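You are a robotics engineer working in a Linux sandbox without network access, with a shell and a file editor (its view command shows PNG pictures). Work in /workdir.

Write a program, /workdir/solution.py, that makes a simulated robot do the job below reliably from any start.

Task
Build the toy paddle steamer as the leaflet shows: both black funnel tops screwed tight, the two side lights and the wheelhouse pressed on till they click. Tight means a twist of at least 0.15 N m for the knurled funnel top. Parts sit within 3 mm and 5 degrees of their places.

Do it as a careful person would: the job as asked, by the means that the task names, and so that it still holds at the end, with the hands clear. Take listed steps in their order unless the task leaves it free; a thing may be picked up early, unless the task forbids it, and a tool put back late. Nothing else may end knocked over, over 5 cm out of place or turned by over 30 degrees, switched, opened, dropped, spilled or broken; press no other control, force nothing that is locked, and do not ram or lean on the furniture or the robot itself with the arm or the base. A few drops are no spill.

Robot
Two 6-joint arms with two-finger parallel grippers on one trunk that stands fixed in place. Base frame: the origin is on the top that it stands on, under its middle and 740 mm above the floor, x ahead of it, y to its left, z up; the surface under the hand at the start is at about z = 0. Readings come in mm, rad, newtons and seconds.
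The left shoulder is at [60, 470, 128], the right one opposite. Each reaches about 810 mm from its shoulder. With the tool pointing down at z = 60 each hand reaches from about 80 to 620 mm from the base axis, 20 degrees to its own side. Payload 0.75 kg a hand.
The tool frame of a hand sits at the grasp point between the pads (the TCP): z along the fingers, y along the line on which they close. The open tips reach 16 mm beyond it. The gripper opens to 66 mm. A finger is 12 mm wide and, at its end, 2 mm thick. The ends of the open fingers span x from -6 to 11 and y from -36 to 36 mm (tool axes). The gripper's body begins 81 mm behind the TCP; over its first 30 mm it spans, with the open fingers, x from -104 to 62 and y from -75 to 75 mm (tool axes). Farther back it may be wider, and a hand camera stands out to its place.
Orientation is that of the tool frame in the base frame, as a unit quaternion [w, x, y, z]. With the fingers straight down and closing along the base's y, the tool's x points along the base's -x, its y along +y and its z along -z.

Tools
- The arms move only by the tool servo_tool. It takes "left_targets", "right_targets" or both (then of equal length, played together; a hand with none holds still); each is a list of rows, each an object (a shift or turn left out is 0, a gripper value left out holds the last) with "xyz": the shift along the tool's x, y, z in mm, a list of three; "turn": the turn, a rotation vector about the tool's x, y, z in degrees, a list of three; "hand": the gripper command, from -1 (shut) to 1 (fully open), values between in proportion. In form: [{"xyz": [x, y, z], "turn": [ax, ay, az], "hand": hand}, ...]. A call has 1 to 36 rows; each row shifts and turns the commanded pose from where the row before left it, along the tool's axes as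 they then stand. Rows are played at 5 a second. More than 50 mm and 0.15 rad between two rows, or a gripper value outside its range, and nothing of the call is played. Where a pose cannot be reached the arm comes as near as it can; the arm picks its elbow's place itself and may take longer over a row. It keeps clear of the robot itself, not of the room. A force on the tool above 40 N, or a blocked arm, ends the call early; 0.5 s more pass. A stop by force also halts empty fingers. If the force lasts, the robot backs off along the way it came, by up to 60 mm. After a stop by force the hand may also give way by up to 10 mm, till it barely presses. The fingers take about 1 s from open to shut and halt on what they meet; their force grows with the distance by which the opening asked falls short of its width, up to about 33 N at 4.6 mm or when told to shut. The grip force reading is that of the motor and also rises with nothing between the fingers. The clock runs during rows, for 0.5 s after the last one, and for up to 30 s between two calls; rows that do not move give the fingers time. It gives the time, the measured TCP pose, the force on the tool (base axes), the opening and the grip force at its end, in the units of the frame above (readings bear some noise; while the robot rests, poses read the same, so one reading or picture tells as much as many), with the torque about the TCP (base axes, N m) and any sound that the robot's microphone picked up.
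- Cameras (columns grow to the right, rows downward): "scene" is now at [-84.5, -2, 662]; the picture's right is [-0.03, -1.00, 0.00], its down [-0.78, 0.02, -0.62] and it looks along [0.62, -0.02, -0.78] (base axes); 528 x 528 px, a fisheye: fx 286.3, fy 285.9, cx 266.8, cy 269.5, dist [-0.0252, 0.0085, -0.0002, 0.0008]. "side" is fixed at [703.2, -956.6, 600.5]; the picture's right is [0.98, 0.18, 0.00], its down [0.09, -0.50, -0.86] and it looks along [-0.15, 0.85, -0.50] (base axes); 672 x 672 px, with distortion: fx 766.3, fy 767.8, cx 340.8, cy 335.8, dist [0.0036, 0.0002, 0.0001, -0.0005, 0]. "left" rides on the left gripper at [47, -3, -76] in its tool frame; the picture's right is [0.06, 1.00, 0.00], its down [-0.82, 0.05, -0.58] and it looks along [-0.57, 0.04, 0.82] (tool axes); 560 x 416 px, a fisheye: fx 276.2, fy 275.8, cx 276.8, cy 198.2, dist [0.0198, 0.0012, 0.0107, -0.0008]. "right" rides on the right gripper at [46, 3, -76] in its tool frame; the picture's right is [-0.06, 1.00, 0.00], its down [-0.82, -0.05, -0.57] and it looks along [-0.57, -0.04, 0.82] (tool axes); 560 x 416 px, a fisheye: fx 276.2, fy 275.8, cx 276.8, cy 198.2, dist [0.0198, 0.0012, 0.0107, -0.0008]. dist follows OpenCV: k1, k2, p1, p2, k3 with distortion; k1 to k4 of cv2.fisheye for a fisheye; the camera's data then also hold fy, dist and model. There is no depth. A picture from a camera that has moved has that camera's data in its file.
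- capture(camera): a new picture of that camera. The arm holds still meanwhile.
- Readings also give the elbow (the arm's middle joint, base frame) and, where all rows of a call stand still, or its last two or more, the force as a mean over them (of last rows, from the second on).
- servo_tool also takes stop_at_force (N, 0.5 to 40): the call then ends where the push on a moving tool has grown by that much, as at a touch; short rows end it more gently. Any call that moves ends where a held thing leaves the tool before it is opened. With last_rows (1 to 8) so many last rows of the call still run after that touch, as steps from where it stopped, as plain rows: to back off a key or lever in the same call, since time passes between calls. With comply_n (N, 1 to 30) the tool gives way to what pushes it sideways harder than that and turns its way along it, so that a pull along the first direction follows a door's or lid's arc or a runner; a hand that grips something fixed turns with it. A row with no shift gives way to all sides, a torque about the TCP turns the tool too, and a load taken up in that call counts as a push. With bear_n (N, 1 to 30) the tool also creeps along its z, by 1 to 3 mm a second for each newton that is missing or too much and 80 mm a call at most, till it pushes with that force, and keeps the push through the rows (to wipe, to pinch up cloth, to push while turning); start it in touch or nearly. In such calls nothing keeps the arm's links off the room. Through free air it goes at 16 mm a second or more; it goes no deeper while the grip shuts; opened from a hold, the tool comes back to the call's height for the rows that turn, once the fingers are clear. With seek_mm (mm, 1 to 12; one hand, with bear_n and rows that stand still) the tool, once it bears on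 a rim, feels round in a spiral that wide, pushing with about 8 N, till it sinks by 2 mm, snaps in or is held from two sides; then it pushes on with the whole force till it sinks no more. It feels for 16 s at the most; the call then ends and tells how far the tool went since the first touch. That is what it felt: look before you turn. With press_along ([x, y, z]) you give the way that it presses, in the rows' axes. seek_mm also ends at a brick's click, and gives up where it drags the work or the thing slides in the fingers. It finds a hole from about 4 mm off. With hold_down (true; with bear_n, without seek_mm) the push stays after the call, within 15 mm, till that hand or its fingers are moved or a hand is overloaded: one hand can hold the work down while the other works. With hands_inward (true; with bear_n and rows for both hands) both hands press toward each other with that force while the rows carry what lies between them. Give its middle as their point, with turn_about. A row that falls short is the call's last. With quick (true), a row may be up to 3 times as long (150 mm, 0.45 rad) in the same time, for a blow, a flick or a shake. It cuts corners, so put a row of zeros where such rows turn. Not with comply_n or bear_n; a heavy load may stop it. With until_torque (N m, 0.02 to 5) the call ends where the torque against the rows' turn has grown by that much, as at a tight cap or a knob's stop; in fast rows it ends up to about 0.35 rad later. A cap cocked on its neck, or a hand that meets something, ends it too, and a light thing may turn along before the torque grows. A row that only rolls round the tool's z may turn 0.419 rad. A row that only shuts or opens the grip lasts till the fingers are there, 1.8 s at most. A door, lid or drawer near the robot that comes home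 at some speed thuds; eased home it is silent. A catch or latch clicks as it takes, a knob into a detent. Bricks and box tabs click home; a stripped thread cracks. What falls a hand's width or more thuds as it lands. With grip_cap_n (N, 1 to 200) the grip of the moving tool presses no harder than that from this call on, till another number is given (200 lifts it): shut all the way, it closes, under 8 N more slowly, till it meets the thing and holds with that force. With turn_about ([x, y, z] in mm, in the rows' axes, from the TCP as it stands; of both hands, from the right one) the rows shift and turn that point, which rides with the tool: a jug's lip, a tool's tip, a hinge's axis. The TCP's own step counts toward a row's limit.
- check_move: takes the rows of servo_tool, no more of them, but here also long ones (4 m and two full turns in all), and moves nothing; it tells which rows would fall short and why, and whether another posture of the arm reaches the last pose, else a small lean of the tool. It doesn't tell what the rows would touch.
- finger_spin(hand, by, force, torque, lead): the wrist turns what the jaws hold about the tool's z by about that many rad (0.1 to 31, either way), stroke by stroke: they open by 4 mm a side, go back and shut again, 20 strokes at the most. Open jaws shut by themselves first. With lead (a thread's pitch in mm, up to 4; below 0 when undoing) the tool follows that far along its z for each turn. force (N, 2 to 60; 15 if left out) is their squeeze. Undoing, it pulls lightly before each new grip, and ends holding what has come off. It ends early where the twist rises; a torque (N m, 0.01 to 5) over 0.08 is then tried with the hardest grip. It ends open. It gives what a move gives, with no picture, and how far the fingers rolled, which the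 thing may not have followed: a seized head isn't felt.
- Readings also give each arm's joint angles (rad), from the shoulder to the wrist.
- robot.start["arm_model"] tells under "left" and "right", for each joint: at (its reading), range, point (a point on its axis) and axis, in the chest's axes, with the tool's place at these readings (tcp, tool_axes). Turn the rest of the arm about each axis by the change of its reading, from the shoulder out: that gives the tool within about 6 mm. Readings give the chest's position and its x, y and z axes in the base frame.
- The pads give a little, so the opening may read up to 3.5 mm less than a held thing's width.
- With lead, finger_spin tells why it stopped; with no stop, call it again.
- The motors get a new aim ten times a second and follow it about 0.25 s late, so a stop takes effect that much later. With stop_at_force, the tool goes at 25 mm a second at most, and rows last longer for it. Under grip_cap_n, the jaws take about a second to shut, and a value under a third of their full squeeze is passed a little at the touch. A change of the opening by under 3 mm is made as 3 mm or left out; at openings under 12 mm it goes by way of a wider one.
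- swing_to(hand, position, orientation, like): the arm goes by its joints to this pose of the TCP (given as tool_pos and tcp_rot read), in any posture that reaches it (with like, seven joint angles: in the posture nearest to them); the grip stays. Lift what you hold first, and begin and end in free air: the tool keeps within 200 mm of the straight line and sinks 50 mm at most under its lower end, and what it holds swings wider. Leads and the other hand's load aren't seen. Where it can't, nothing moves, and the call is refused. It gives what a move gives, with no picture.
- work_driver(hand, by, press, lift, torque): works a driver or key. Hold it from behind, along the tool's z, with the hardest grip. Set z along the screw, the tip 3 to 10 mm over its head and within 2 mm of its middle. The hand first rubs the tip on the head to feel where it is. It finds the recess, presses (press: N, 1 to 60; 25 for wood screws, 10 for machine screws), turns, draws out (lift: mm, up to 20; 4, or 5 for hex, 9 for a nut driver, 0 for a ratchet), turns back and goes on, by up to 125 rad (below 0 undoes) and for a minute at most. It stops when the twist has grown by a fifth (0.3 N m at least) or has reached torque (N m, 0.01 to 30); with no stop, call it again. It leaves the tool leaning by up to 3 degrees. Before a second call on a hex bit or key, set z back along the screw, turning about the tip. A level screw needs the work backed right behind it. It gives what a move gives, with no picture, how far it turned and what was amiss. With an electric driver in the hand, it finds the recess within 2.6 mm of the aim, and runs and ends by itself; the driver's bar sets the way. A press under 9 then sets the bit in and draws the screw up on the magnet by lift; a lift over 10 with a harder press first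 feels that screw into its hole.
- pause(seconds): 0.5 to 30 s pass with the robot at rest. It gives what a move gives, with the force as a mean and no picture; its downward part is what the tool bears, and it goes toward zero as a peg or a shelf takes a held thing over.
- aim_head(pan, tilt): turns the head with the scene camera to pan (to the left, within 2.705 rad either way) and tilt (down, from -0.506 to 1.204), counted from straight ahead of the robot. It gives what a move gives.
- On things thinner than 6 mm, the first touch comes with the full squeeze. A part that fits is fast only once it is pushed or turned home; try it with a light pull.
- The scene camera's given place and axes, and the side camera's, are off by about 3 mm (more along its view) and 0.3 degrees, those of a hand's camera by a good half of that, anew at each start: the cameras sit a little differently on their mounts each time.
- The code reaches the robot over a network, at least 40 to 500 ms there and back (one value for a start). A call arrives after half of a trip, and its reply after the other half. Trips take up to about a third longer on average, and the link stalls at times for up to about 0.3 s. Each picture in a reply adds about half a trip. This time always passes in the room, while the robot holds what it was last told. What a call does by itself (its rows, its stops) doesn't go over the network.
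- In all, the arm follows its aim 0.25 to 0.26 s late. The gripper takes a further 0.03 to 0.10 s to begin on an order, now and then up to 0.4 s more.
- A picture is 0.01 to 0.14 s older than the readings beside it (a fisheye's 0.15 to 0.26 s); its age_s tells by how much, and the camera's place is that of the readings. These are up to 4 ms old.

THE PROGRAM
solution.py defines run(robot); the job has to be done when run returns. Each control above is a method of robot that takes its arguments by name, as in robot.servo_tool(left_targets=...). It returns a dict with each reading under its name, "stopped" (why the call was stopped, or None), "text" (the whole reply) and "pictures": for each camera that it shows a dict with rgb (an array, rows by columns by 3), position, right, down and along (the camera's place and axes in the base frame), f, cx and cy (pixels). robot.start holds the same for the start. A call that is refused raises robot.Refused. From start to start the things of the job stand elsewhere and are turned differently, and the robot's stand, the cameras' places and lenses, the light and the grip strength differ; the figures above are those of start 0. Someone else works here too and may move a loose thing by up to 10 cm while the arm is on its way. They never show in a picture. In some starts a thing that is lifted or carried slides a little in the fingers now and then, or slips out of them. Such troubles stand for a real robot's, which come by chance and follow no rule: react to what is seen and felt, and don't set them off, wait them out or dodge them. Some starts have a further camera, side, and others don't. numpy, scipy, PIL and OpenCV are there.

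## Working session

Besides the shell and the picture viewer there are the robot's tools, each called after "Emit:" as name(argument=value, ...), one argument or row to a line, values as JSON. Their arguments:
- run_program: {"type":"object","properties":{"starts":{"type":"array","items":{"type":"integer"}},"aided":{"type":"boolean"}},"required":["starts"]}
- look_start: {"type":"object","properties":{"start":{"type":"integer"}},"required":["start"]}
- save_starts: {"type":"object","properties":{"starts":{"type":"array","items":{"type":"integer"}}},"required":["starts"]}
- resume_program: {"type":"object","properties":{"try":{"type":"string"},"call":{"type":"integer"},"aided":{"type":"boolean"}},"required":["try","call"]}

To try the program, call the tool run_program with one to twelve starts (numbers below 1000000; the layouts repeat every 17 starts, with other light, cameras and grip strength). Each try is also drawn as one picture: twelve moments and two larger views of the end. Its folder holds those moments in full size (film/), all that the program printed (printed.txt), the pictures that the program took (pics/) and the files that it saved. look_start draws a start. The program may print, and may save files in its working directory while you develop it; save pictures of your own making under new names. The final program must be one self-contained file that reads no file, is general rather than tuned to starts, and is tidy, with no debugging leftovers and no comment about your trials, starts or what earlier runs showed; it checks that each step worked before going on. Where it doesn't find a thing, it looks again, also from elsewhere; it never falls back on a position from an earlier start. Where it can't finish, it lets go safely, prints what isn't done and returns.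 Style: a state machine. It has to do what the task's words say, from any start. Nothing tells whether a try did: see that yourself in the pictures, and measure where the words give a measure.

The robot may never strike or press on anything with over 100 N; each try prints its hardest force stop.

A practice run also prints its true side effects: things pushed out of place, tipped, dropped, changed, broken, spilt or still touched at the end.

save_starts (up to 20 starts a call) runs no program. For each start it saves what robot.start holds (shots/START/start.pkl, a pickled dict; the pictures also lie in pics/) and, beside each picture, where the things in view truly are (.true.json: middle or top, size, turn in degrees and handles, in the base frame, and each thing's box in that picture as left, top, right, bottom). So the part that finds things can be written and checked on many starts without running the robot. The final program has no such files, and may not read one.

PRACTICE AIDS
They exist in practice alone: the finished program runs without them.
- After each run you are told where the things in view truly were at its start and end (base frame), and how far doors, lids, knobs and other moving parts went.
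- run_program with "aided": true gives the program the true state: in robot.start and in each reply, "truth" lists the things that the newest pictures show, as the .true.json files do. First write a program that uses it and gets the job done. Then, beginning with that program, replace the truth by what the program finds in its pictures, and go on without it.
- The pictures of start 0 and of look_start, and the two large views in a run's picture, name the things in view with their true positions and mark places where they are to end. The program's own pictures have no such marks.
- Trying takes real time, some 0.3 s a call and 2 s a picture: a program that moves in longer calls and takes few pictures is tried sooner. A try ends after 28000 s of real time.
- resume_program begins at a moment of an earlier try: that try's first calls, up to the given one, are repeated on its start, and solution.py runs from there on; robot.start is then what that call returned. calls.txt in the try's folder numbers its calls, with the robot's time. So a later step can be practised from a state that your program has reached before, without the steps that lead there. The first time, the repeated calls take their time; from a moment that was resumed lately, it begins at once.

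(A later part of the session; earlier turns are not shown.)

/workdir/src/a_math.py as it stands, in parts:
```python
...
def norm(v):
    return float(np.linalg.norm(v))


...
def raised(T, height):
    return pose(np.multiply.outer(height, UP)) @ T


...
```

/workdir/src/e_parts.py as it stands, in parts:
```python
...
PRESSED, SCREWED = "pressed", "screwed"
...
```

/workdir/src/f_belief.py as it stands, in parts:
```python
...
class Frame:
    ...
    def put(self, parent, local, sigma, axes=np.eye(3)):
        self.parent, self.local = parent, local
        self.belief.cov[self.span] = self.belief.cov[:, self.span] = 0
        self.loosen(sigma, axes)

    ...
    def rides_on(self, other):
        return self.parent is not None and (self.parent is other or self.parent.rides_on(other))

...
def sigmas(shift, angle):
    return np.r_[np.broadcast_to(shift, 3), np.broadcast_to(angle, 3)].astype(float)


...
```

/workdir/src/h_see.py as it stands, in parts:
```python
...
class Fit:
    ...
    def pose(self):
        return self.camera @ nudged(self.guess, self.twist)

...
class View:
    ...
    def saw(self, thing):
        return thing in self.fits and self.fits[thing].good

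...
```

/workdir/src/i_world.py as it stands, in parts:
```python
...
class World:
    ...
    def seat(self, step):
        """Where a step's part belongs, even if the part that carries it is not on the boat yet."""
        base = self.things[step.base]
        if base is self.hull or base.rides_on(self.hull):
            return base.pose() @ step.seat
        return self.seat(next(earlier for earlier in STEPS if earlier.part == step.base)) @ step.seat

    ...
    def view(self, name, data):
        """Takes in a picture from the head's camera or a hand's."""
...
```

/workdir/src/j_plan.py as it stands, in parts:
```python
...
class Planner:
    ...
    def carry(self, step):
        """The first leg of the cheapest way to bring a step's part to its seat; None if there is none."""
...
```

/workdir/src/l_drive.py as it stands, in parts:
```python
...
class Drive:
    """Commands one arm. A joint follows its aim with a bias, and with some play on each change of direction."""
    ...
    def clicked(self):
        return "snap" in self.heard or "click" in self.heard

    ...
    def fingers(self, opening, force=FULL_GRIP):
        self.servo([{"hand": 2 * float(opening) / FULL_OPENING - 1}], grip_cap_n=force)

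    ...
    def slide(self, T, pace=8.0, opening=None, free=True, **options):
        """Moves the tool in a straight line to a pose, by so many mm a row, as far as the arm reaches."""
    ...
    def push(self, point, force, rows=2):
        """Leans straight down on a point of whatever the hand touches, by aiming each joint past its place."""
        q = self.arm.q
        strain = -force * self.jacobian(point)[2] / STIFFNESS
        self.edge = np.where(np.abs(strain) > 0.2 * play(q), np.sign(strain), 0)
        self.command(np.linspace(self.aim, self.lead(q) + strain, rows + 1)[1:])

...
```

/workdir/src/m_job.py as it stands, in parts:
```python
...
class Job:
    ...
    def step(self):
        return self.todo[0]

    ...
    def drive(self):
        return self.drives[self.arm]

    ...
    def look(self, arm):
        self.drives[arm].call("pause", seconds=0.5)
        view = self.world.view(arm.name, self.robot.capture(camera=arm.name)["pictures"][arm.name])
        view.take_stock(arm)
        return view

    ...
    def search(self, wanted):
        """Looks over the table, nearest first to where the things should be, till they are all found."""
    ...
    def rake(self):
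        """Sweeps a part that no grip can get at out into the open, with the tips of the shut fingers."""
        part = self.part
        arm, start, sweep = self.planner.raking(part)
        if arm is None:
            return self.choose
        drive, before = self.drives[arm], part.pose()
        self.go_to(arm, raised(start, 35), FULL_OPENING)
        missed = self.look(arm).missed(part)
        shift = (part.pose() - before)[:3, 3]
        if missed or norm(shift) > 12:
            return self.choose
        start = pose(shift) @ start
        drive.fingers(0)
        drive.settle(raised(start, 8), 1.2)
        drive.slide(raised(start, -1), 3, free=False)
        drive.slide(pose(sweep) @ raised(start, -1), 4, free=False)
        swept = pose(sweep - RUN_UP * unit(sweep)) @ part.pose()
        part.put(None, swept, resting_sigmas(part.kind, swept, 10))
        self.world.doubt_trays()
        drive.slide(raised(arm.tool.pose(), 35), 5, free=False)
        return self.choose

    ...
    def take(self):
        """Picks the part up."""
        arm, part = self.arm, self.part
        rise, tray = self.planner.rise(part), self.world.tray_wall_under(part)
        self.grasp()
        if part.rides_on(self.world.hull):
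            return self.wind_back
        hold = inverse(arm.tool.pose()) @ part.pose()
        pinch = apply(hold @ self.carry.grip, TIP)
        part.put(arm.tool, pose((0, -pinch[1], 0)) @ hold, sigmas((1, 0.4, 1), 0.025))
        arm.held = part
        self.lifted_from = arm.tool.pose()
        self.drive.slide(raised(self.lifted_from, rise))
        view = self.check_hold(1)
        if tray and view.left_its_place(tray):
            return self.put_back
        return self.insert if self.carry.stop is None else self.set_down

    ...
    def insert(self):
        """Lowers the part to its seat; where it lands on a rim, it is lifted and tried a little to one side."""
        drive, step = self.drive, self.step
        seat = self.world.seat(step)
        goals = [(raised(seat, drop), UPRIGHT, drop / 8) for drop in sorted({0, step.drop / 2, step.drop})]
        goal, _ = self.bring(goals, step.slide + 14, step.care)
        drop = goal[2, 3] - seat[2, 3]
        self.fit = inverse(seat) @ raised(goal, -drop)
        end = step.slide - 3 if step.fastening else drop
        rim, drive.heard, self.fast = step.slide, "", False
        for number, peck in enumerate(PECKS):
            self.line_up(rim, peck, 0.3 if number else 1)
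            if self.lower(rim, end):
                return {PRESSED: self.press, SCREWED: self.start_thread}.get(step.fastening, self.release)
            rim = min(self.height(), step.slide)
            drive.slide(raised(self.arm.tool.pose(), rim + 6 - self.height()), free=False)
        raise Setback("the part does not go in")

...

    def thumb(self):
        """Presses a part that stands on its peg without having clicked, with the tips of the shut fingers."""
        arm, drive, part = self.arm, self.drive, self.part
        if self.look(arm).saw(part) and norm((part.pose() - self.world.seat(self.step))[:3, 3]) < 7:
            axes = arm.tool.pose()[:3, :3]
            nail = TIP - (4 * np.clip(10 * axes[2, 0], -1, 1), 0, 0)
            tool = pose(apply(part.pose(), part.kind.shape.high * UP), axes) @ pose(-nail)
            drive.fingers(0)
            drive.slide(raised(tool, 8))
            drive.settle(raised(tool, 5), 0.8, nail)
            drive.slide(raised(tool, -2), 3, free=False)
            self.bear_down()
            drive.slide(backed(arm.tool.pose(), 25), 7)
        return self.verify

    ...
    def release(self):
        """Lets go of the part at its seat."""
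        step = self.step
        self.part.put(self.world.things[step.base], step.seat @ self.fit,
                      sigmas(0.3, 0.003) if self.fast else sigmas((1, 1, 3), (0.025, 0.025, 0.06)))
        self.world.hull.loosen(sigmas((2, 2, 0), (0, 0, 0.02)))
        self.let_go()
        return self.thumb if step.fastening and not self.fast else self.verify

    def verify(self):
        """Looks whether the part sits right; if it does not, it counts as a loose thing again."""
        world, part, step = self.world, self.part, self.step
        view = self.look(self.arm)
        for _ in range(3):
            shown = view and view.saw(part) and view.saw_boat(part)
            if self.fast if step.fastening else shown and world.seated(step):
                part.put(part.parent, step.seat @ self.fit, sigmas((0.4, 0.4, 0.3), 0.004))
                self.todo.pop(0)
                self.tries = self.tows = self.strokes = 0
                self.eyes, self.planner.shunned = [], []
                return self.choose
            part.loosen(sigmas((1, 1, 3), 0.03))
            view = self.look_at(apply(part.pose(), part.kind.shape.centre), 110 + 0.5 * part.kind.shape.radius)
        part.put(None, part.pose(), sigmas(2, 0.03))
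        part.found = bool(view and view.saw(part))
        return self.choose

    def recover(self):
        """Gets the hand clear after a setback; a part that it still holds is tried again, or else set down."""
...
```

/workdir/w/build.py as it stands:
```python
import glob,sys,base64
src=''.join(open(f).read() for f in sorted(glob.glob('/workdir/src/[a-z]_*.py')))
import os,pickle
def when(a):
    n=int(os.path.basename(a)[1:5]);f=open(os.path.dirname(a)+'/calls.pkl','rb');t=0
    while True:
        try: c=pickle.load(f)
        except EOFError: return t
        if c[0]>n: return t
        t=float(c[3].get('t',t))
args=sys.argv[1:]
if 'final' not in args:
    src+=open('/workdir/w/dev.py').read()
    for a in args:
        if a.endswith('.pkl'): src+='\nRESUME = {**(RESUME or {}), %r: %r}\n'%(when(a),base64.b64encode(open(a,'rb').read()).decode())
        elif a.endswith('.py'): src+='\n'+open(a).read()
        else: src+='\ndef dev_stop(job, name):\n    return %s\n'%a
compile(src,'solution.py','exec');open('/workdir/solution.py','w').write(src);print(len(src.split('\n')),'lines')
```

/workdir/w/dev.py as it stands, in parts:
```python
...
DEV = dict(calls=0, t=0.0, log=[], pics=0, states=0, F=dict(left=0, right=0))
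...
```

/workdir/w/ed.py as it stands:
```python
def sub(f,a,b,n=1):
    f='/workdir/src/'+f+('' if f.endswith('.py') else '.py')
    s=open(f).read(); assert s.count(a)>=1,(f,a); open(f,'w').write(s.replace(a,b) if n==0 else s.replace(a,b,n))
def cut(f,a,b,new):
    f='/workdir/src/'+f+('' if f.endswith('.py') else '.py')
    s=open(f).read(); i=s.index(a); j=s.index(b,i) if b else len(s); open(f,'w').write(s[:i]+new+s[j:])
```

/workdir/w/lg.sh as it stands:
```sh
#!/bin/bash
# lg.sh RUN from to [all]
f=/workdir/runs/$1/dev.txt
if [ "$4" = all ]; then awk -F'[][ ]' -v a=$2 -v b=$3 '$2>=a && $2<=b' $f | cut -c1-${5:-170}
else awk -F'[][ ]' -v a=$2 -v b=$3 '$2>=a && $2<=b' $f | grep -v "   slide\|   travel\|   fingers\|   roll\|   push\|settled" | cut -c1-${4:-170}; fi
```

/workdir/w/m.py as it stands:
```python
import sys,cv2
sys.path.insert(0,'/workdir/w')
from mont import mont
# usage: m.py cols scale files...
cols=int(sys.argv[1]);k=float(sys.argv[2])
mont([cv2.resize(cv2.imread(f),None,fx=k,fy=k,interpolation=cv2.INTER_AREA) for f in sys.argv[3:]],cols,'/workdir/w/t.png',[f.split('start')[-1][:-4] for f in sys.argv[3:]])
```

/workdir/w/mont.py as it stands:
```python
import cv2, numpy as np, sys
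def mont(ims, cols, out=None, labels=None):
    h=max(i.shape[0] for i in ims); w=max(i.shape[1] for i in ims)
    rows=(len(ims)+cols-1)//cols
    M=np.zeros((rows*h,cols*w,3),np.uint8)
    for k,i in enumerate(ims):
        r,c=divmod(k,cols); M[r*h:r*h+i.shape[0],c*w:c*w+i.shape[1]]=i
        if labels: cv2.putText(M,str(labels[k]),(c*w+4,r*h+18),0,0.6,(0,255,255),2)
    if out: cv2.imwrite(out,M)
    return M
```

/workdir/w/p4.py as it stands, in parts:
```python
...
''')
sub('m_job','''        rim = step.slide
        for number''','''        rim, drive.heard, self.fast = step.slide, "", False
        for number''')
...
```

```bash
cd /workdir/w; ./lg.sh 028_start40 244 280 all 150 | grep -v travel; ./lg.sh 028_start40 395 411 all 130;  ./lg.sh 028_start40 551 563 all 130
```

```text
[244 440]     rub 0 moved [-0.3  1.2 -3.2] F [-5.1  7.4  4.3]
[244 440]   coax from 8.9 True h 5.7 xy [-0.   0.5]
[244 440]   lower from 9.0 to 6.0 True h 5.7 xy [-0.   0.5]
[244 440] PRESS red light try 2.0 h 5.7 [349.8 -30.1  83.4]
[245 442]     push 1 moved [0.  0.1 0.1] F [-1.1  4.1 -0.1]
[245 442] RELEASE red light try 2.0 h 5.9 [349.8 -30.1  83.4]
[246 443]     fingers 24.3 -> 24.8
[247 445]     slide l by [ 2.  -2.1 44.9] off [-0.3  0.8 -3. ] ang 12 F [ 0.  -0.2 -5.2]
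[247 445] THUMB red light try 2.0 h 0.0 [349.8 -30.1  83.4]
[249 446]   look v048 left hull:0.57 deck:0.59 boiler:0.80 roof:0.80 cabin:0.75 wheelho:0.58 aftfunn:0.47 afttop:0.86 redligh:0.75 bigtray:0.73 smallt
[250 448]     fingers 0.0 -> 0.0
[251 450]     slide l by [ -3.3   0.3 -22. ] off [-1.  -0.6  0.7] ang 5 F [ 1.9 -2.6  3.5]
[252 451]     slide l by [ 1.   0.6 -3.7] off [-0.1  0.9 -1.1] ang 6 F [-1.2  0.6  1.7]
[256 454]     slide l by [ 1.2 -0.8  2.2] off [-3.3 -0.9 -1.1] ang 8 F [ 4.7 -6.3 -2.2]
[257 456]     settled 0.8 in 6 off [-0.1 -0.4 -1. ] ang 15
[258 457]     slide l by [ 0.1  0.4 -5.9] off [ 0.1 -0.5  3.7] ang 9 F [ 3.9 -6.8  8.9] touch
[259 458]     push 6 moved [-0.  -0.4 -0. ] F [ 3.7 -5.3 10.3]
[260 459]     push 11 moved [-1.4  0.1 -1.9] F [ 3.6 -6.  15.9]
[261 460]     push 16 moved [-1.5 -0.7 -0.9] F [ 0.6 -2.3 19.4]
[262 461]     push 20 moved [-0.4 -0.2 -0.2] F [ 2.3 -5.  23.6]
[263 462]     push 24 moved [-0.1 -0.2 -0.8] F [ 3.  -3.9 26.8]
[264 464]     push 28 moved [-0.   0.  -0.1] F [ 3.8 -6.  31.9]
[265 465]     push 31 moved [-0.   0.1 -0. ] F [-1.9  4.1 31.6]
[266 466]     push 1 moved [0.1 0.2 0.5] F [ 1.2 -2.7  1.8]
[267 468]     slide l by [ 1.1 -1.  25. ] off [ 0.2 -0.8 -0.8] ang 4 F [-0.6 -0.8 -4.4]
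[267 468] VERIFY red light try 2.0 h 4.0 [349.6 -30.5  83.5]
[269 469]   look v049 left hull:0.48 boiler:0.75 cabin:0.76 wheelho:0.47 redligh:0.37! afttop:0.93 aftfunn:0.42! bigtray:0.88
[272 472]   look v050 left hull:0.71 deck:0.76 paddlew:0.62 cabin:0.76 roof:0.69 boiler:0.80 wheelho:0.58 afttop:0.88 redligh:0.84 greenli:0.85 sailor
[276 482]   look v051 right hull:0.58 boiler:0.53 mast:0.52 aftfunn:0.61 forefun:0.60 wheelho:0.67 redligh:0.83 greenli:0.79 afttop:0.67 sailor:0.78 f
[280 492]   look v052 left hull:0.80 paddlew:0.51 boiler:0.77 greenli:0.77 redligh:0.86
[280 492] CHOOSE red light try 2.0 h 2.4 [349.6 -30.6  83.6]
[280 492] INSPECT red light try 3.0 h 2.4 [349.6 -30.6  83.6]
[395 758]     slide l by [-4.2 -1.2 44.8] off [ 0.4 -0.6  0.2] ang 6 F [ 1.1  0.4 -4.8]
[395 758] THUMB red light try 7.0 h 0.0 [394.1  29.5  87.3]
[397 759]   look v072 left hull:0.72 paddlew:0.73 boiler:0.72 aftfunn:0.68 forefun:0.51 wheelho:0.67 redligh:0.88 greenli:0.86 aft
[398 761]     fingers 0.0 -> 0.0
[399 763]     slide l by [  9.4   4.5 -25.5] off [-0.1 -0.5  3.1] ang 8 F [-0.2 -1.7  3.1]
[400 764]     slide l by [ 0.1  0.5 -6.1] off [-0.7 -1.2  0.9] ang 4 F [ 1.6 -0.9  4.5]
[401 765]     settled 0.8 in 2 off [-0.7  0.3 -2.1] ang 9
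[402 766]     slide l by [ 0.7 -0.3 -4.9] off [ 0.7 -1.9  3.5] ang 12 F [ 1.7 -4.   6.9] touch
[403 767]     push 6 moved [-0.8 -0.7 -0.9] F [ 2.5 -4.   9.1]
[404 768]     push 11 moved [-3.1 -1.6 -2.1] F [-1.1  2.  12.2]
[405 769]     push 16 moved [-0.   0.4 -0.6] F [ 2.7 -0.3 17.9]
[406 770]     push 20 moved [ 0.3 -0.7 -0.4] F [ 6.7 -6.5 23.3]
[407 772]     push 24 moved [ 0.3 -0.1 -0.3] F [ 5.6 -3.9 26.7]
[408 773]     push 28 moved [ 0.   0.1 -0.4] F [ 7.8 -7.6 33.9]
[409 774]     push 31 moved [0.5 0.2 0.2] F [ 7.  -6.5 36. ]
[410 775]     push 1 moved [0.2 0.5 0.5] F [-0.7  2.   2.1]
[411 777]     slide l by [-1.4  0.5 25. ] off [-0.2  0.7 -0.7] ang 7 F [ 0.7  0.1 -5.8]
[411 777] VERIFY red light try 7.0 h 5.5 [393.7  29.8  87.3]
[551 1066]     slide l by [-0.6  7.5 44.4] off [ 0.6 -0.2 -0.9] ang 5 F [ 0.3 -0.9 -4.2]
[551 1066] THUMB red light try 10.0 h 0.0 [339.9 -63.   91.8]
[553 1067]   look v101 left hull:0.67 deck:0.60 paddlew:0.73 boiler:0.58 redligh:0.68 greenli:0.86 bigtray:0.71
[554 1069]     fingers 0.0 -> 0.0
[555 1070]     slide l by [ -1.6 -11.8 -18.9] off [-0.3 -1.   0.5] ang 7 F [-5.2 11.2 -1.1]
[556 1071]     slide l by [ 0.3  1.  -3.5] off [ 0.8  0.3 -0.9] ang 2 F [-0.1 -1.7  2.4]
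[556 1071]     settled 0.8 in 1 off [ 0.8  0.3 -0.9] ang 2
[557 1073]     slide l by [-0.8 -0.3 -6.1] off [-0.4 -1.6  3.7] ang 6 F [ 1.3 -1.4  5.4] touch
[558 1074]     push 6 moved [-1.   1.2 -1.7] F [ 0.3 -0.1  7.7]
[559 1075]     push 11 moved [-1.9  0.7 -1.7] F [ 0.2 -0.9 11.7]
[560 1076]     push 16 moved [-1.3  0.8 -0.9] F [ 3.4 -4.6 19.7]
[561 1077]     push 20 moved [-0.5  0.3 -0.4] F [ 0.3 -0.2 22.1]
[562 1078]     push 1 moved [0.7 0.8 0.6] F [-0.7  0.5  1. ]
[563 1080]     slide l by [-0.4  3.6 24.7] off [-0.2  0.6 -0.1] ang 4 F [ 0.4 -0.5 -5.2]
[563 1080] VERIFY red light try 10.0 h 5.6 [340.  -63.6  91.9]
```

```bash
cd /workdir/w; ./lg.sh 027_start40 175 184 all 130;  ./lg.sh 027_start40 234 243 all 130; python - <<'EOF'
import re,glob,collections
out=[]
for f in sorted(glob.glob('../runs/02[1-7]_start*/dev.txt')):
    L=open(f).read().split('\n');i=0
    for i,l in enumerate(L):
        m=re.match(r'\[(\d+) \d+\] PRESS (.*) try [\d.]+ h ([-\d.]+)',l)
        if m:
            seq=[];snap=False
            for l2 in L[i+1:i+14]:
                if 'RELEASE' in l2: break
                if 'snap' in l2 or 'click' in l2: snap=True
                p=re.search(r'push (\d+) moved \[(.*?)\] F \[(.*?)\]',l2)
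                if p and p.group(1)!='1': seq.append((int(p.group(1)),float(p.group(3).split()[2])))
            out.append((m.group(2),snap,seq[-1] if seq else None,f[8:-8]))
for part in ('green light','red light','wheelhouse'):
    print(part,sorted(collections.Counter(o[2][0] if o[2] else 0 for o in out if o[0]==part).items()),[o for o in out if o[0]==part and not o[1] and o[2]])
EOF
```

```text
[175 330]     rub -5 moved [-1.1 -1.1 -4.6] F [ 7.1 -7.2  8.8]
[175 330]   coax from 9.7 True h 4.9 xy [-0.8 -1.9]
[175 330]   lower from 9.0 to 6.0 True h 4.9 xy [-0.8 -1.9]
[175 330] PRESS green light try 2.0 h 4.9 [352.1 -28.8  82.4]
[176 332]     push 6 moved [-0.  -0.  -0.4] F [ 5.8 -8.7 11.3]
[177 333]     push 11 moved [-0.2 -0.1 -0.4] F [-0.2  0.7 13.7]
[178 334]    !! servo_tool None ['heard: snap']
[178 334]     push 16 moved [-0.2  0.3 -3.9] F [-0.5  1.5 14.6]
[179 335]     push 1 moved [-0.4  0.5  0.3] F [ 2.2 -2.7  1.1]
[179 335] RELEASE green light try 2.0 h 0.4 [352.1 -28.8  82.4]
[180 336]     fingers 24.3 -> 24.8
[181 338]     slide l by [ 0.   0.8 45. ] off [-1.4  0.6 -0.8] ang 2 F [ 0.4 -0.8 -5. ]
[181 338] VERIFY green light try 2.0 h 0.0 [352.1 -28.8  82.4]
[183 340]   look v036 left hull:0.74 mast:0.56 wheelho:0.60 greenli:0.74 foretop:0.96 captain:0.70 liferin:0.92 smalltr:0.72
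[183 340] CHOOSE red light try 0.0 h -21.7 [350.5 -29.4  83.3]
[183 340] INSPECT red light try 1.0 h -21.7 [350.5 -29.4  83.3]
[184 344]     travel l 13 at [563. 266. 143.] q [-37  58 100  -5 140   1] off [ 0.8 -0.5  0.6] bias [ 1 -4 -1 -3  1  4]
[234 426]     slide l by [-0.  -0.  -4.8] off [0.1 0.2 2.8] ang 6 F [ 1.1 -2.5  7. ] touch
[234 426]   lower from 9.0 to 6.0 True h 7.3 xy [-0.4 -0.4]
[234 426] PRESS red light try 2.0 h 7.3 [348.8 -28.7  83.5]
[235 427]     push 6 moved [-0.2 -0.2 -0.8] F [-3.2  6.1  7.7]
[236 428]     push 11 moved [ 0.1 -0.1 -1.2] F [-1.   2.  12.2]
[237 430]    !! servo_tool None ['heard: snap']
[237 430]     push 16 moved [-0.2  0.4 -4.3] F [ 1.5 -1.7 17.3]
[238 431]     push 1 moved [ 0.1 -0.2  0.2] F [ 4.3 -6.9  4.7]
[238 431] RELEASE red light try 2.0 h 1.3 [348.8 -28.7  83.5]
[239 432]     fingers 24.3 -> 24.8
[240 434]     slide l by [ 1.6 -2.3 44.9] off [-0.5  0.1 -2.6] ang 6 F [ 0.6 -0.9 -4.2]
[240 434] VERIFY red light try 2.0 h 0.0 [348.8 -28.7  83.5]
[242 435]   look v047 left hull:0.60 deck:0.52 boiler:0.82 cabin:0.79 roof:0.82 wheelho:0.55 redligh:0.80 afttop:0.92 bigtray:0.75
[242 435] CHOOSE deck try 0.0 h -20.8 [348.8 -30.   83.8]
[242 435] INSPECT deck try 1.0 h -20.8 [348.8 -30.   83.8]
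[243 441]     travel l 15 at [352. 474. 237.] q [  0 -19 175   0 158  -1] off [ 2.  -0.5  1.3] bias [ 0 -6  2 -1  3  2]
green light [(6, 2), (11, 3), (16, 9), (20, 9), (24, 4), (28, 2), (31, 2), (32, 3)] [('green light', False, (32, 38.2), '026_start41'), ('green light', False, (32, 36.1), '026_start41'), ('green light', False, (32, 36.2), '026_start41'), ('green light', False, (31, 30.2), '027_start64')]
red light [(11, 2), (16, 13), (20, 6), (24, 5), (28, 1), (31, 2)] [('red light', False, (31, 31.5), '027_start64')]
wheelhouse [(11, 1), (16, 12), (20, 5), (24, 6), (28, 2), (31, 1)] [('wheelhouse', False, (31, 33.1), '027_start54')]
```

```bash
cd /workdir/w; grep -c THUMB ../runs/02[67]*/dev.txt | grep -v ":0"; ./lg.sh 027_start64 190 213 all 130 | grep -v "look\|travel" | tail -28; ./lg.sh 027_start54 705 730 all 130 | grep -v "look\|travel" | tail -28
```

```text
../runs/027_start54/dev.txt:1
../runs/027_start64/dev.txt:2
[191 362]     slide l by [2.7 0.8 2. ] off [ 1.3 -1.4  1. ] ang 4 F [-7.1  7.7  1.1]
[193 363]     slide l by [-1.6  1.8 -1.3] off [ 0.1  0.5 -0.3] ang 4 F [ 12.2 -12.6  -2.9]
[193 363]     settled 0.5 in 3 off [ 0.1  0.5 -0.3] ang 4
[194 364]     slide l by [-0.  -0.  -6.7] off [-0.5 -0.4  2.8] ang 9 F [-1.1  2.9  4.8] touch
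[194 364]   lower from 9.0 to 6.0 True h 7.3 xy [-0.4  0.1]
[194 364] PRESS green light try 2.0 h 7.3 [ 503.1 -130.4  146.1]
[195 366]     push 6 moved [-0.2 -0.3 -1.3] F [ 3.4 -5.3  9.5]
[196 367]     push 11 moved [ 0.  -0.1 -0.4] F [ 3.4 -4.1 14.2]
[197 368]     push 16 moved [-0.5  0.  -1.3] F [ 7.5 -9.7 18.2]
[198 369]     push 20 moved [-0.3 -0.  -0.9] F [ 1.6 -3.7 21.6]
[199 370]     push 24 moved [-0.6  1.1 -2.5] F [  8.7 -11.1  26.1]
[200 371]     push 28 moved [-0.1  0.2 -0.5] F [  9.6 -12.   29.9]
[201 372]     push 31 moved [-0.3  1.  -1.8] F [  8.8 -10.9  30.2]
[202 373]     push 1 moved [ 0.1  0.6 -0. ] F [ 6.3 -7.4  0.4]
[202 373] RELEASE green light try 2.0 h -1.7 [ 503.1 -130.4  146.1]
[203 375]     fingers 24.3 -> 25.0
[204 377]     slide l by [-16.2  24.5  34.1] off [-1.5 -1.   1.1] ang 9 F [  8.1 -11.4  -1.7]
[204 377] THUMB green light try 2.0 h 0.0 [ 503.1 -130.4  146.1]
[207 380]     fingers 0.0 -> 0.0
[208 381]     slide l by [ 14.7 -29.1 -10.3] off [-0.1  0.6 -0.8] ang 4 F [-7.5 12.8 -0.2]
[208 381]     settled 0.8 in 0 off [-0.1  0.6  2.1] ang 4
[209 383]     slide l by [ 0.1 -0.6 -9.2] off [ 0.  -1.2  6.4] ang 12 F [1.3 0.8 7.2] touch
[210 384]     push 6 moved [ 0.3 -0.3 -0.4] F [0.7 0.8 8.8]
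[211 385]    !! servo_tool None ['heard: snap']
[211 385]     push 11 moved [ 0.   0.7 -0.2] F [-0.7  2.2 14.2]
[212 386]     push 1 moved [-0.   0.1  0.3] F [  7.3 -10.4   3.4]
[213 387]     slide l by [-9.3 13.9 18.6] off [ 0.2 -0.1  1.2] ang 3 F [  9.7 -12.7  -1.5]
[213 387] VERIFY green light try 2.0 h -0.8 [ 500.7 -128.6  146.8]
[705 1046]   lower from 10.1 to 7.1 True h 6.9 xy [ 0.3 -0.3]
[705 1046] PRESS wheelhouse try 1.0 h 6.9 [305.6 378.5  42.5]
[706 1047]     push 6 moved [-0.  -0.1 -0. ] F [ 0.3  0.5 11.4]
[707 1048]     push 11 moved [-0.1  0.  -0. ] F [ 3.9 -0.8 17.7]
[708 1049]     push 16 moved [ 0.1  0.  -0. ] F [ 0.6  1.1 20.5]
[709 1050]     push 20 moved [-0.  0. -0.] F [ 2.2  2.4 27.2]
[710 1051]     push 24 moved [-0.  -0.1 -0.1] F [ 3.7  1.9 31.3]
[711 1052]     push 28 moved [ 0.   0.1 -0.3] F [ 3.9  1.9 34.8]
[712 1053]     push 31 moved [-0.3 -0.1 -0.2] F [ 3.7  2.3 33.1]
[713 1054]     push 1 moved [-0.2 -0.   0.3] F [4.  0.1 4.3]
[713 1054] RELEASE wheelhouse try 1.0 h 6.4 [305.6 378.5  42.5]
[714 1055]     fingers 40.2 -> 40.9
[715 1057]     slide l by [-0.4 -1.8 45. ] off [-2.3  0.2 -3.7] ang 12 F [ 0.4  0.9 -5.4]
[715 1057] THUMB wheelhouse try 1.0 h 0.0 [305.6 378.5  42.5]
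[718 1060]     fingers 0.0 -> 0.0
[719 1062]     slide l by [  6.8   4.6 -18.8] off [1.8 0.  2.9] ang 11 F [ 0.8 -2.3  4.5]
[720 1062]     slide l by [-1.8 -0.  -5.9] off [ 1.1 -0.   0.3] ang 5 F [ 1.7 -1.6  4.4]
[721 1063]     settled 0.8 in 2 off [ 0.8  0.1 -0.4] ang 5
[722 1064]     slide l by [-0.8 -0.1 -6.6] off [0.9 0.  1.6] ang 5 F [ 3.  -1.1  7.5] touch
[723 1065]     push 6 moved [ 0.1  0.  -0.2] F [ 1.5  0.6 10.8]
[724 1066]     push 11 moved [ 0.1 -0.3 -0.2] F [ 4.   0.5 17.8]
[725 1068]    !! servo_tool None ['heard: snap']
[725 1068]     push 16 moved [ 0.1  0.1 -0.9] F [-0.9  1.5 19.5]
[726 1068]     push 1 moved [-0.   0.1  0.1] F [ 4.8 -0.3  5.8]
[727 1070]     slide l by [ 0.  -1.1 25. ] off [-1.7 -0.  -4.2] ang 10 F [-1.4  0.7 -5.2]
[727 1070] VERIFY wheelhouse try 1.0 h 1.0 [305.6 378.3  42.4]
[729 1071] CHOOSE sailor try 0.0 h -37.1 [305.5 378.3  42.4]
[729 1071] INSPECT sailor try 1.0 h -37.1 [305.5 378.3  42.4]
```

```bash
cd /workdir/w; cat > e65.py <<'EOF'
from ed import *
sub('m_job','''        if part.rides_on(self.world.hull):
            return self.wind_back
''','''        self.drive.heard, self.fast = "", False
        if part.rides_on(self.world.hull):
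            return self.press if self.step.fastening == PRESSED else self.wind_back
''')
sub('m_job','''        rim, drive.heard, self.fast = step.slide, "", False
''','''        rim = step.slide
''')
sub('m_job','''        """Picks the part up."""''','''        """Picks the part up; one that is on its peg or thread already is only gripped anew."""''')
sub('m_job','''        if self.look(arm).saw(part) and norm((part.pose() - self.world.seat(self.step))[:3, 3]) < 7:
''','''        if self.look(arm).saw(part) and self.on_peg():
''')
sub('m_job','''    def thumb(self):''','''    def on_peg(self):
        off = (self.part.pose() - self.world.seat(self.step))[:3, 3]
        return self.step.fastening == PRESSED and norm(off[:2]) < 3 and off[2] < self.step.slide

    def thumb(self):''')
sub('m_job','''        part.put(None, part.pose(), sigmas(2, 0.03))
        part.found = bool(view and view.saw(part))
''','''        part.found = bool(view and view.saw(part))
        if not (part.found and self.on_peg()):
            part.put(None, part.pose(), sigmas(2, 0.03))
''')
sub('m_job','''        """Looks whether the part sits right; if it does not, it counts as a loose thing again."""''','''        """Looks whether the part sits right; if it is not even on its peg, it counts as a loose thing again."""''')
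sub('m_job','''        return self.thumb if step.fastening and not self.fast else self.verify''','''        return self.thumb if step.fastening == PRESSED and not self.fast else self.verify''')
EOF
python e65.py; cat > x_thumb2.py <<'EOF'
_f = Drive.fingers
def _fingers(self, opening, *a):
    return _f(self, 7 if opening == 0 and DEV["calls"] < 252 else opening, *a)
Drive.fingers = _fingers
EOF
python build.py "name == 'choose' and job.step.part == 'deck' or job.setbacks > 3 or DEV['calls'] > 330" ../runs/028_start40/s0247_thumb.pkl x_thumb2.py; tail -3 ../runs/028_start40/calls.txt | cut -c1-100; sed -n '247p' ../runs/028_start40/calls.txt | cut -c1-100
```

```text
2807 lines
574 1102.8 s pause
575 1103.0 s capture
576 1107.9 s servo_tool
247 444.8 s servo_tool
```

Emit:
resume_program(
  try="028_start40",
  call=247,
)

```text
start 40: the program ran to its end; ended at 604 s after 88 calls; force stops 0; side effects: ps red lamp is still touched; picture: runs/029_start40/film.png
truly, at the start (base frame, mm): steamer hull middle [492.0, -16.0, 68.0], turned 11.0 degrees; toy boiler middle [552.0, -280.0, 25.0], turned 86.0 degrees; paddle wheel middle [647.0, -288.0, 27.0], turned 86.0 degrees; steamer deck middle [444.0, -343.0, 27.0], turned -99.0 degrees; steamer cabin middle [638.0, -420.0, 21.0], turned 86.0 degrees; cabin roof middle [544.0, -403.0, 21.0], turned 86.0 degrees; steamer funnel middle [370.0, 184.0, 20.0], turned -175.0 degrees; steamer funnel middle [379.0, 254.0, 20.0], turned -125.0 degrees; life ring middle [595.0, 309.0, 9.0], turned -180.0 degrees; flag mast middle [458.0, 357.0, 54.0], turned 90.0 degrees; toy captain middle [500.0, 364.0, 23.0], turned -122.0 degrees; toy sailor middle [590.0, 210.0, 23.0], turned -167.0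 degrees; knurled funnel top middle [519.0, 233.0, 12.0], turned 90.0 degrees; knurled funnel top middle [546.0, 174.0, 8.0], turned 29.0 degrees; red side light middle [587.0, 258.0, 12.0], turned -3.0 degrees; green side light middle [665.0, 236.0, 12.0], turned 86.0 degrees
truly, at the end (base frame, mm): steamer hull middle [355.0, -12.0, 68.0], turned 83.0 degrees; toy boiler middle [354.0, -26.0, 41.0], turned 133.0 degrees; paddle wheel middle [340.0, -153.0, 29.0], turned 83.0 degrees; steamer deck middle [444.0, -343.0, 27.0], turned -99.0 degrees; steamer cabin middle [638.0, -420.0, 21.0], turned 86.0 degrees; cabin roof middle [544.0, -403.0, 21.0], turned 86.0 degrees; steamer funnel middle [370.0, 184.0, 20.0], turned -175.0 degrees; steamer funnel middle [379.0, 254.0, 20.0], turned -125.0 degrees; life ring middle [595.0, 309.0, 9.0], turned -180.0 degrees; flag mast middle [458.0, 357.0, 54.0], turned 90.0 degrees; toy captain middle [500.0, 364.0, 23.0], turned -122.0 degrees; toy sailor middle [590.0, 210.0, 23.0], turned -167.0 degrees; knurled funnel top middle [519.0, 233.0, 12.0], turned 90.0 degrees; knurled funnel top middle [546.0, 174.0, 8.0], turned 29.0 degrees; red side light middle [498.0, 457.0, 33.0], turned -135.0 degrees; green side light middle [400.0, 25.0, 46.0], turned 120.0 degrees
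t 603 calls 335 pics 66 real 262 left 13
```

```bash
cd /workdir/w; ./lg.sh 029_start40 247 290 all 150 | grep -v travel; python m.py 3 0.6 ../runs/029_start40/v04[89].jpg ../runs/029_start40/v05[0-3].jpg
```

```text
[247 0] THUMB red light try 2.0 h 0.0 [349.8 -30.1  83.4]
[249 446]   look v048 left hull:0.59 deck:0.56 boiler:0.79 cabin:0.77 roof:0.81 wheelho:0.59 aftfunn:0.49 afttop:0.85 redligh:0.67 bigtray:0.74 smallt
[250 448]     fingers 7.0 -> 6.2
[251 450]     slide l by [ -7.4   7.4 -28.6] off [-0.6 -0.6 -0.7] ang 3 F [  8.9 -13.1  -0.2]
[252 451]     slide l by [ 0.6  0.6 -2.3] off [-0.3 -0.5  0.6] ang 1 F [-3.3  4.2  1.5]
[252 451]     settled 0.8 in 1 off [-0.3 -0.5  0.6] ang 1
[253 452]     slide l by [ 0.3  0.5 -7.6] off [ 0.4 -0.8  2.1] ang 4 F [ 1.3 -2.2  3. ] touch
[254 453]     push 6 moved [-0.8  1.5 -5.7] F [ 1.7 -2.7  4.2]
[255 454]     push 1 moved [-0.3  0.7 -0.2] F [-2.8  6.1 -2.3]
[256 456]     slide l by [ 1.4 -1.4 24.9] off [-0.5  0.3 -0.5] ang 5 F [-0.7 -0.2 -5.8]
[256 456] VERIFY red light try 2.0 h -1.4 [347.8 -26.7  83.5]
[258 457]   look v049 left hull:0.61 boiler:0.74 roof:0.79 wheelho:0.48 redligh:0.57 aftfunn:0.49 afttop:0.94 smalltr:0.37!
[261 460]   look v050 left hull:0.65 deck:0.75 paddlew:0.58 boiler:0.83 cabin:0.72 roof:0.67 wheelho:0.56 afttop:0.88 greenli:0.88 redligh:0.86 bigtra
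[265 470]   look v051 right hull:0.66 boiler:0.53 mast:0.53 aftfunn:0.62 forefun:0.64 redligh:0.21! wheelho:0.61 greenli:0.90 afttop:0.56 sailor:0.60 
[268 475]   look v052 right hull:0.75 wheelho:0.69 boiler:0.85 afttop:0.74 sailor:0.79 foretop:0.97 greenli:0.65 redligh:0.33! smalltr:0.70
[268 475] CHOOSE red light try 2.0 h 0.0 [347.7 -26.6  83.5]
[272 484]   look v053 left hull:0.73 deck:0.68 paddlew:0.55 boiler:0.60 wheelho:0.65 cabin:0.61 roof:0.77 afttop:0.96 aftfunn:0.68 sailor:0.79 greenli
[272 484] INSPECT red light try 3.0 h -0.1 [347.7 -26.7  83.5]
[275 490]   FLIPPED red light
[275 490]   look v054 left hull:0.80 paddlew:0.59 boiler:0.83 greenli:0.62 redligh:0.66 bigtray:0.88
[275 490]   plan red light left cost 13.6 lean 20 griptilt 110 w 16.0 at [324.  10.  54.] stop (array([510., 460.,   8.]), array([0.7, 0.7, 0. ])) 10.
[275 490] TAKE red light try 3.0 h 7.6 [347.7 -26.8  83.5]
[278 506]   look v055 left hull:0.69 paddlew:0.74 deck:0.71 boiler:0.74 redligh:0.72 cabin:0.60 roof:0.73 bigtray:0.67
[279 508]     slide l by [  5.8  -5.  -20.7] off [ 0.4  1.9 -0.5] ang 6 F [-1.1 -0.1  2.9]
[281 510]     settled 1.5 in 2 off [-1.4 -0.8 -2.2] ang 23
[282 512]     slide l by [  4.8  -4.4 -14.7] off [-0.7 -1.6  0.5] ang 2 F [-4.9  9.5  0.6]
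[283 513]     settled 0.9 in 1 off [-0.2 -0.8  0.7] ang 4
[284 514]     fingers 0.0 -> 14.8
[285 515]     slide l by [-0. -0. 25.] off [-0.7  0.5 -0.9] ang 2 F [ 0.9  0.1 -6.3]
[287 517]   look v056 left hull:0.69 boiler:0.85 deck:0.51 redligh:0.75 cabin:0.59 roof:0.78 greenli:0.82 bigtray:0.77
[287 517] SET_DOWN red light try 3.0 h 34.5 [347.7 -26.8  83.5]
[290 525]   look v057 left redligh:0.81 smalltr:0.71
```

View /workdir/w/t.png

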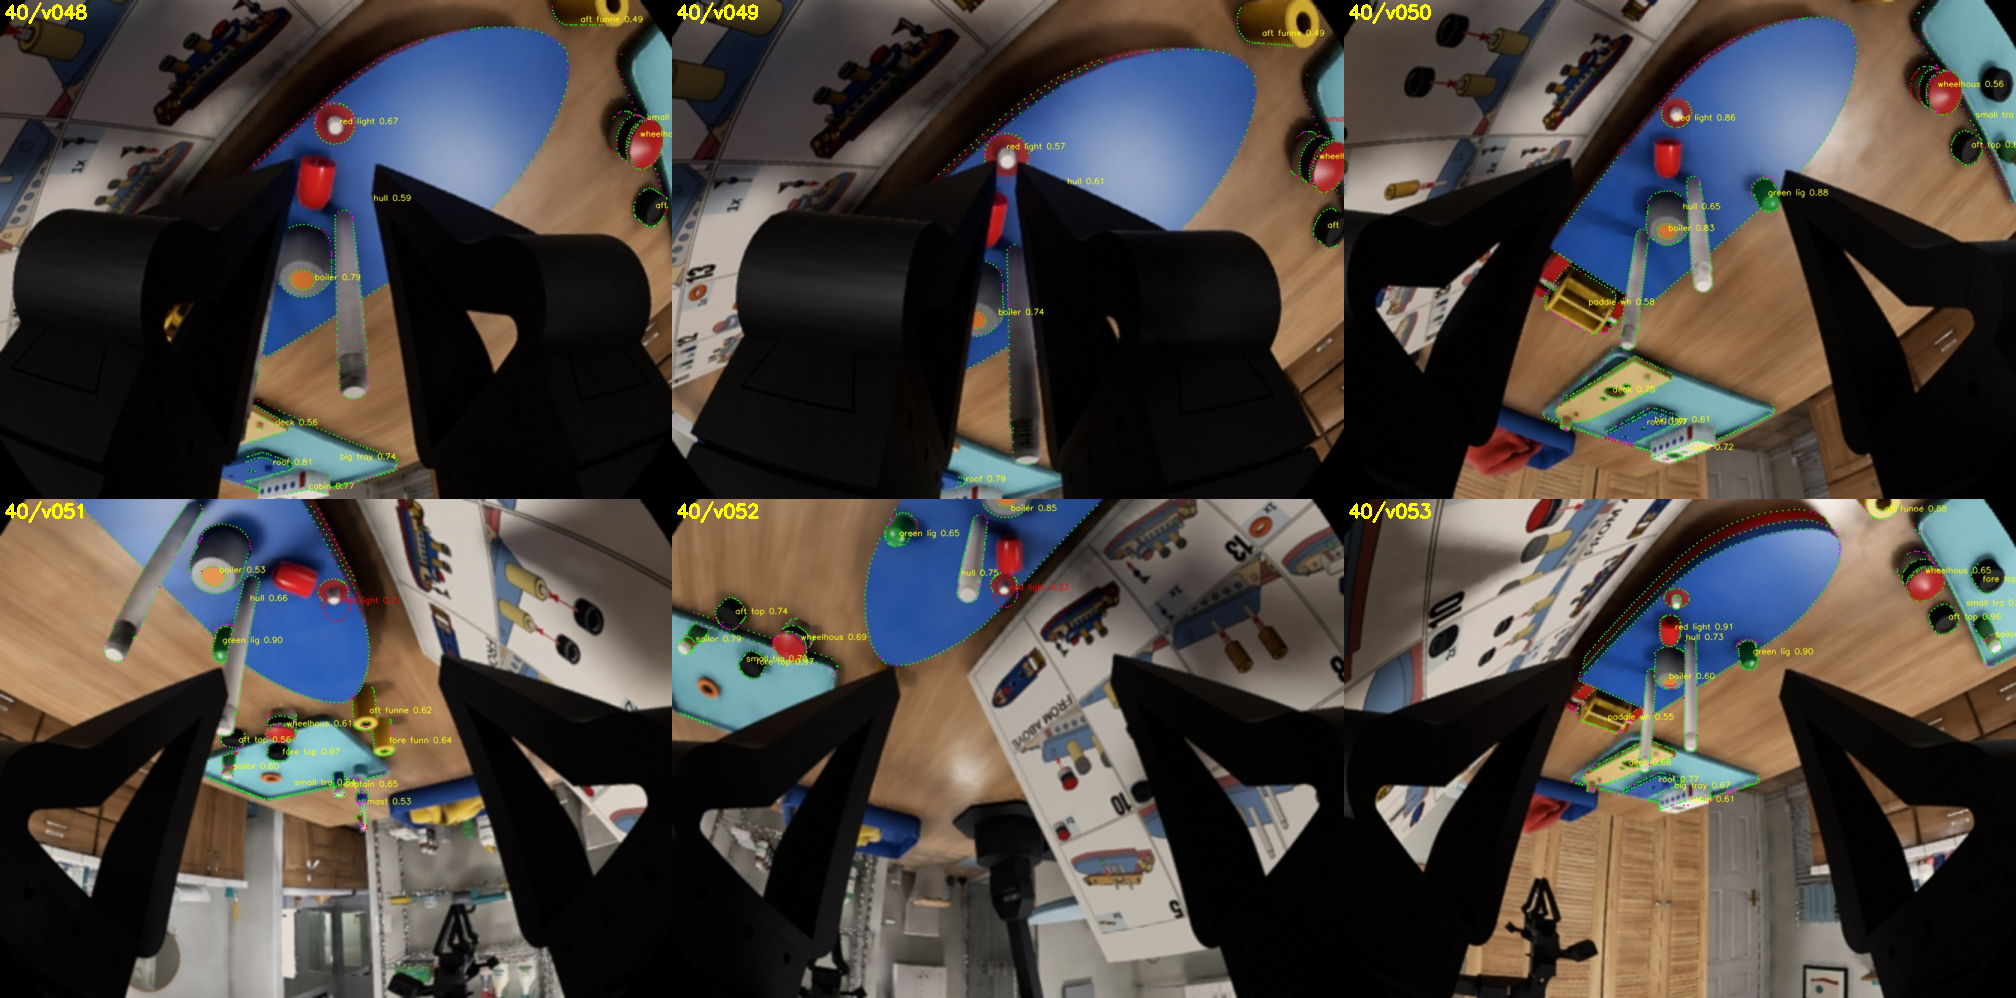

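```bash
cd /workdir/w; python - <<'EOF'
import cv2,numpy as np
ims=[]
for n in (48,50,52,72,74,101,103,104):
    im=cv2.imread(f'../runs/028_start40/v{n:03d}.jpg')[60:560,310:810].copy();cv2.putText(im,str(n),(5,25),0,1,(0,255,255),2);ims.append(im)
cv2.imwrite('t.png',np.vstack([np.hstack(ims[:4]),np.hstack(ims[4:])]))
EOF
```

```text
(no output)
```

View /workdir/w/t.png

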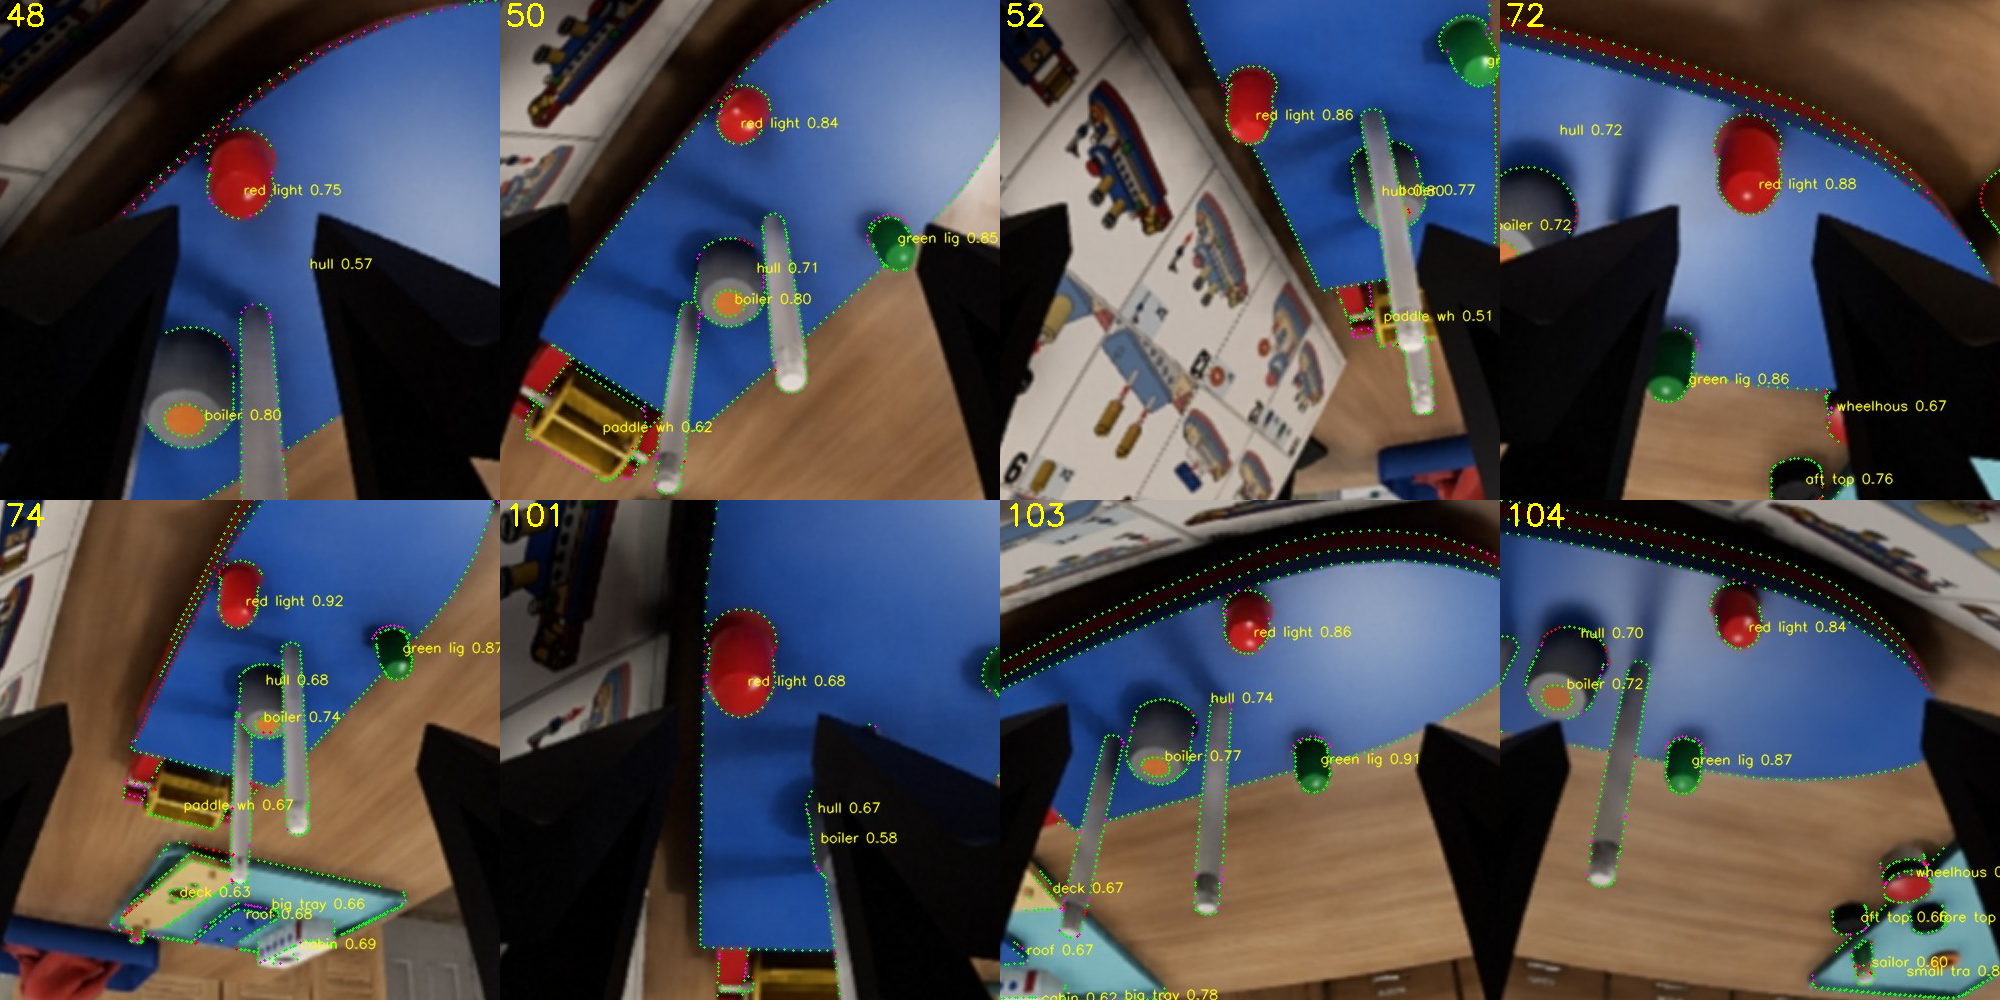

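```bash
cd /workdir/w; cat > x_thumb.py <<'EOF'
_real_press = Job.press
DONE = set()
def _press(self):
    if self.step.part in DONE: return _real_press(self)
    DONE.add(self.step.part)
    self.drive.push(self.part.pose()[:3, 3], 1)
    self.fast = self.drive.clicked()
    return self.release
_press.__name__ = "press"
Job.press = _press
EOF
python - <<'EOF'
from ed import *
sub('m_job','''            drive.fingers(0)
            drive.slide(raised(tool, 8))''','''            drive.fingers(0.4 * self.carry.width)
            drive.slide(raised(tool, 8))''')
sub('m_job','with the tips of the shut fingers."""\n        arm, drive, part = self.arm, self.drive, self.part\n        if self.look','with the fingertips astride its crown."""\n        arm, drive, part = self.arm, self.drive, self.part\n        if self.look')
EOF
python build.py "name == 'choose' and job.step.part == 'deck' or job.setbacks > 3 or DEV['calls'] > 340" ../runs/027_start40/s0175_press.pkl x_thumb.py
```

```text
2813 lines
```

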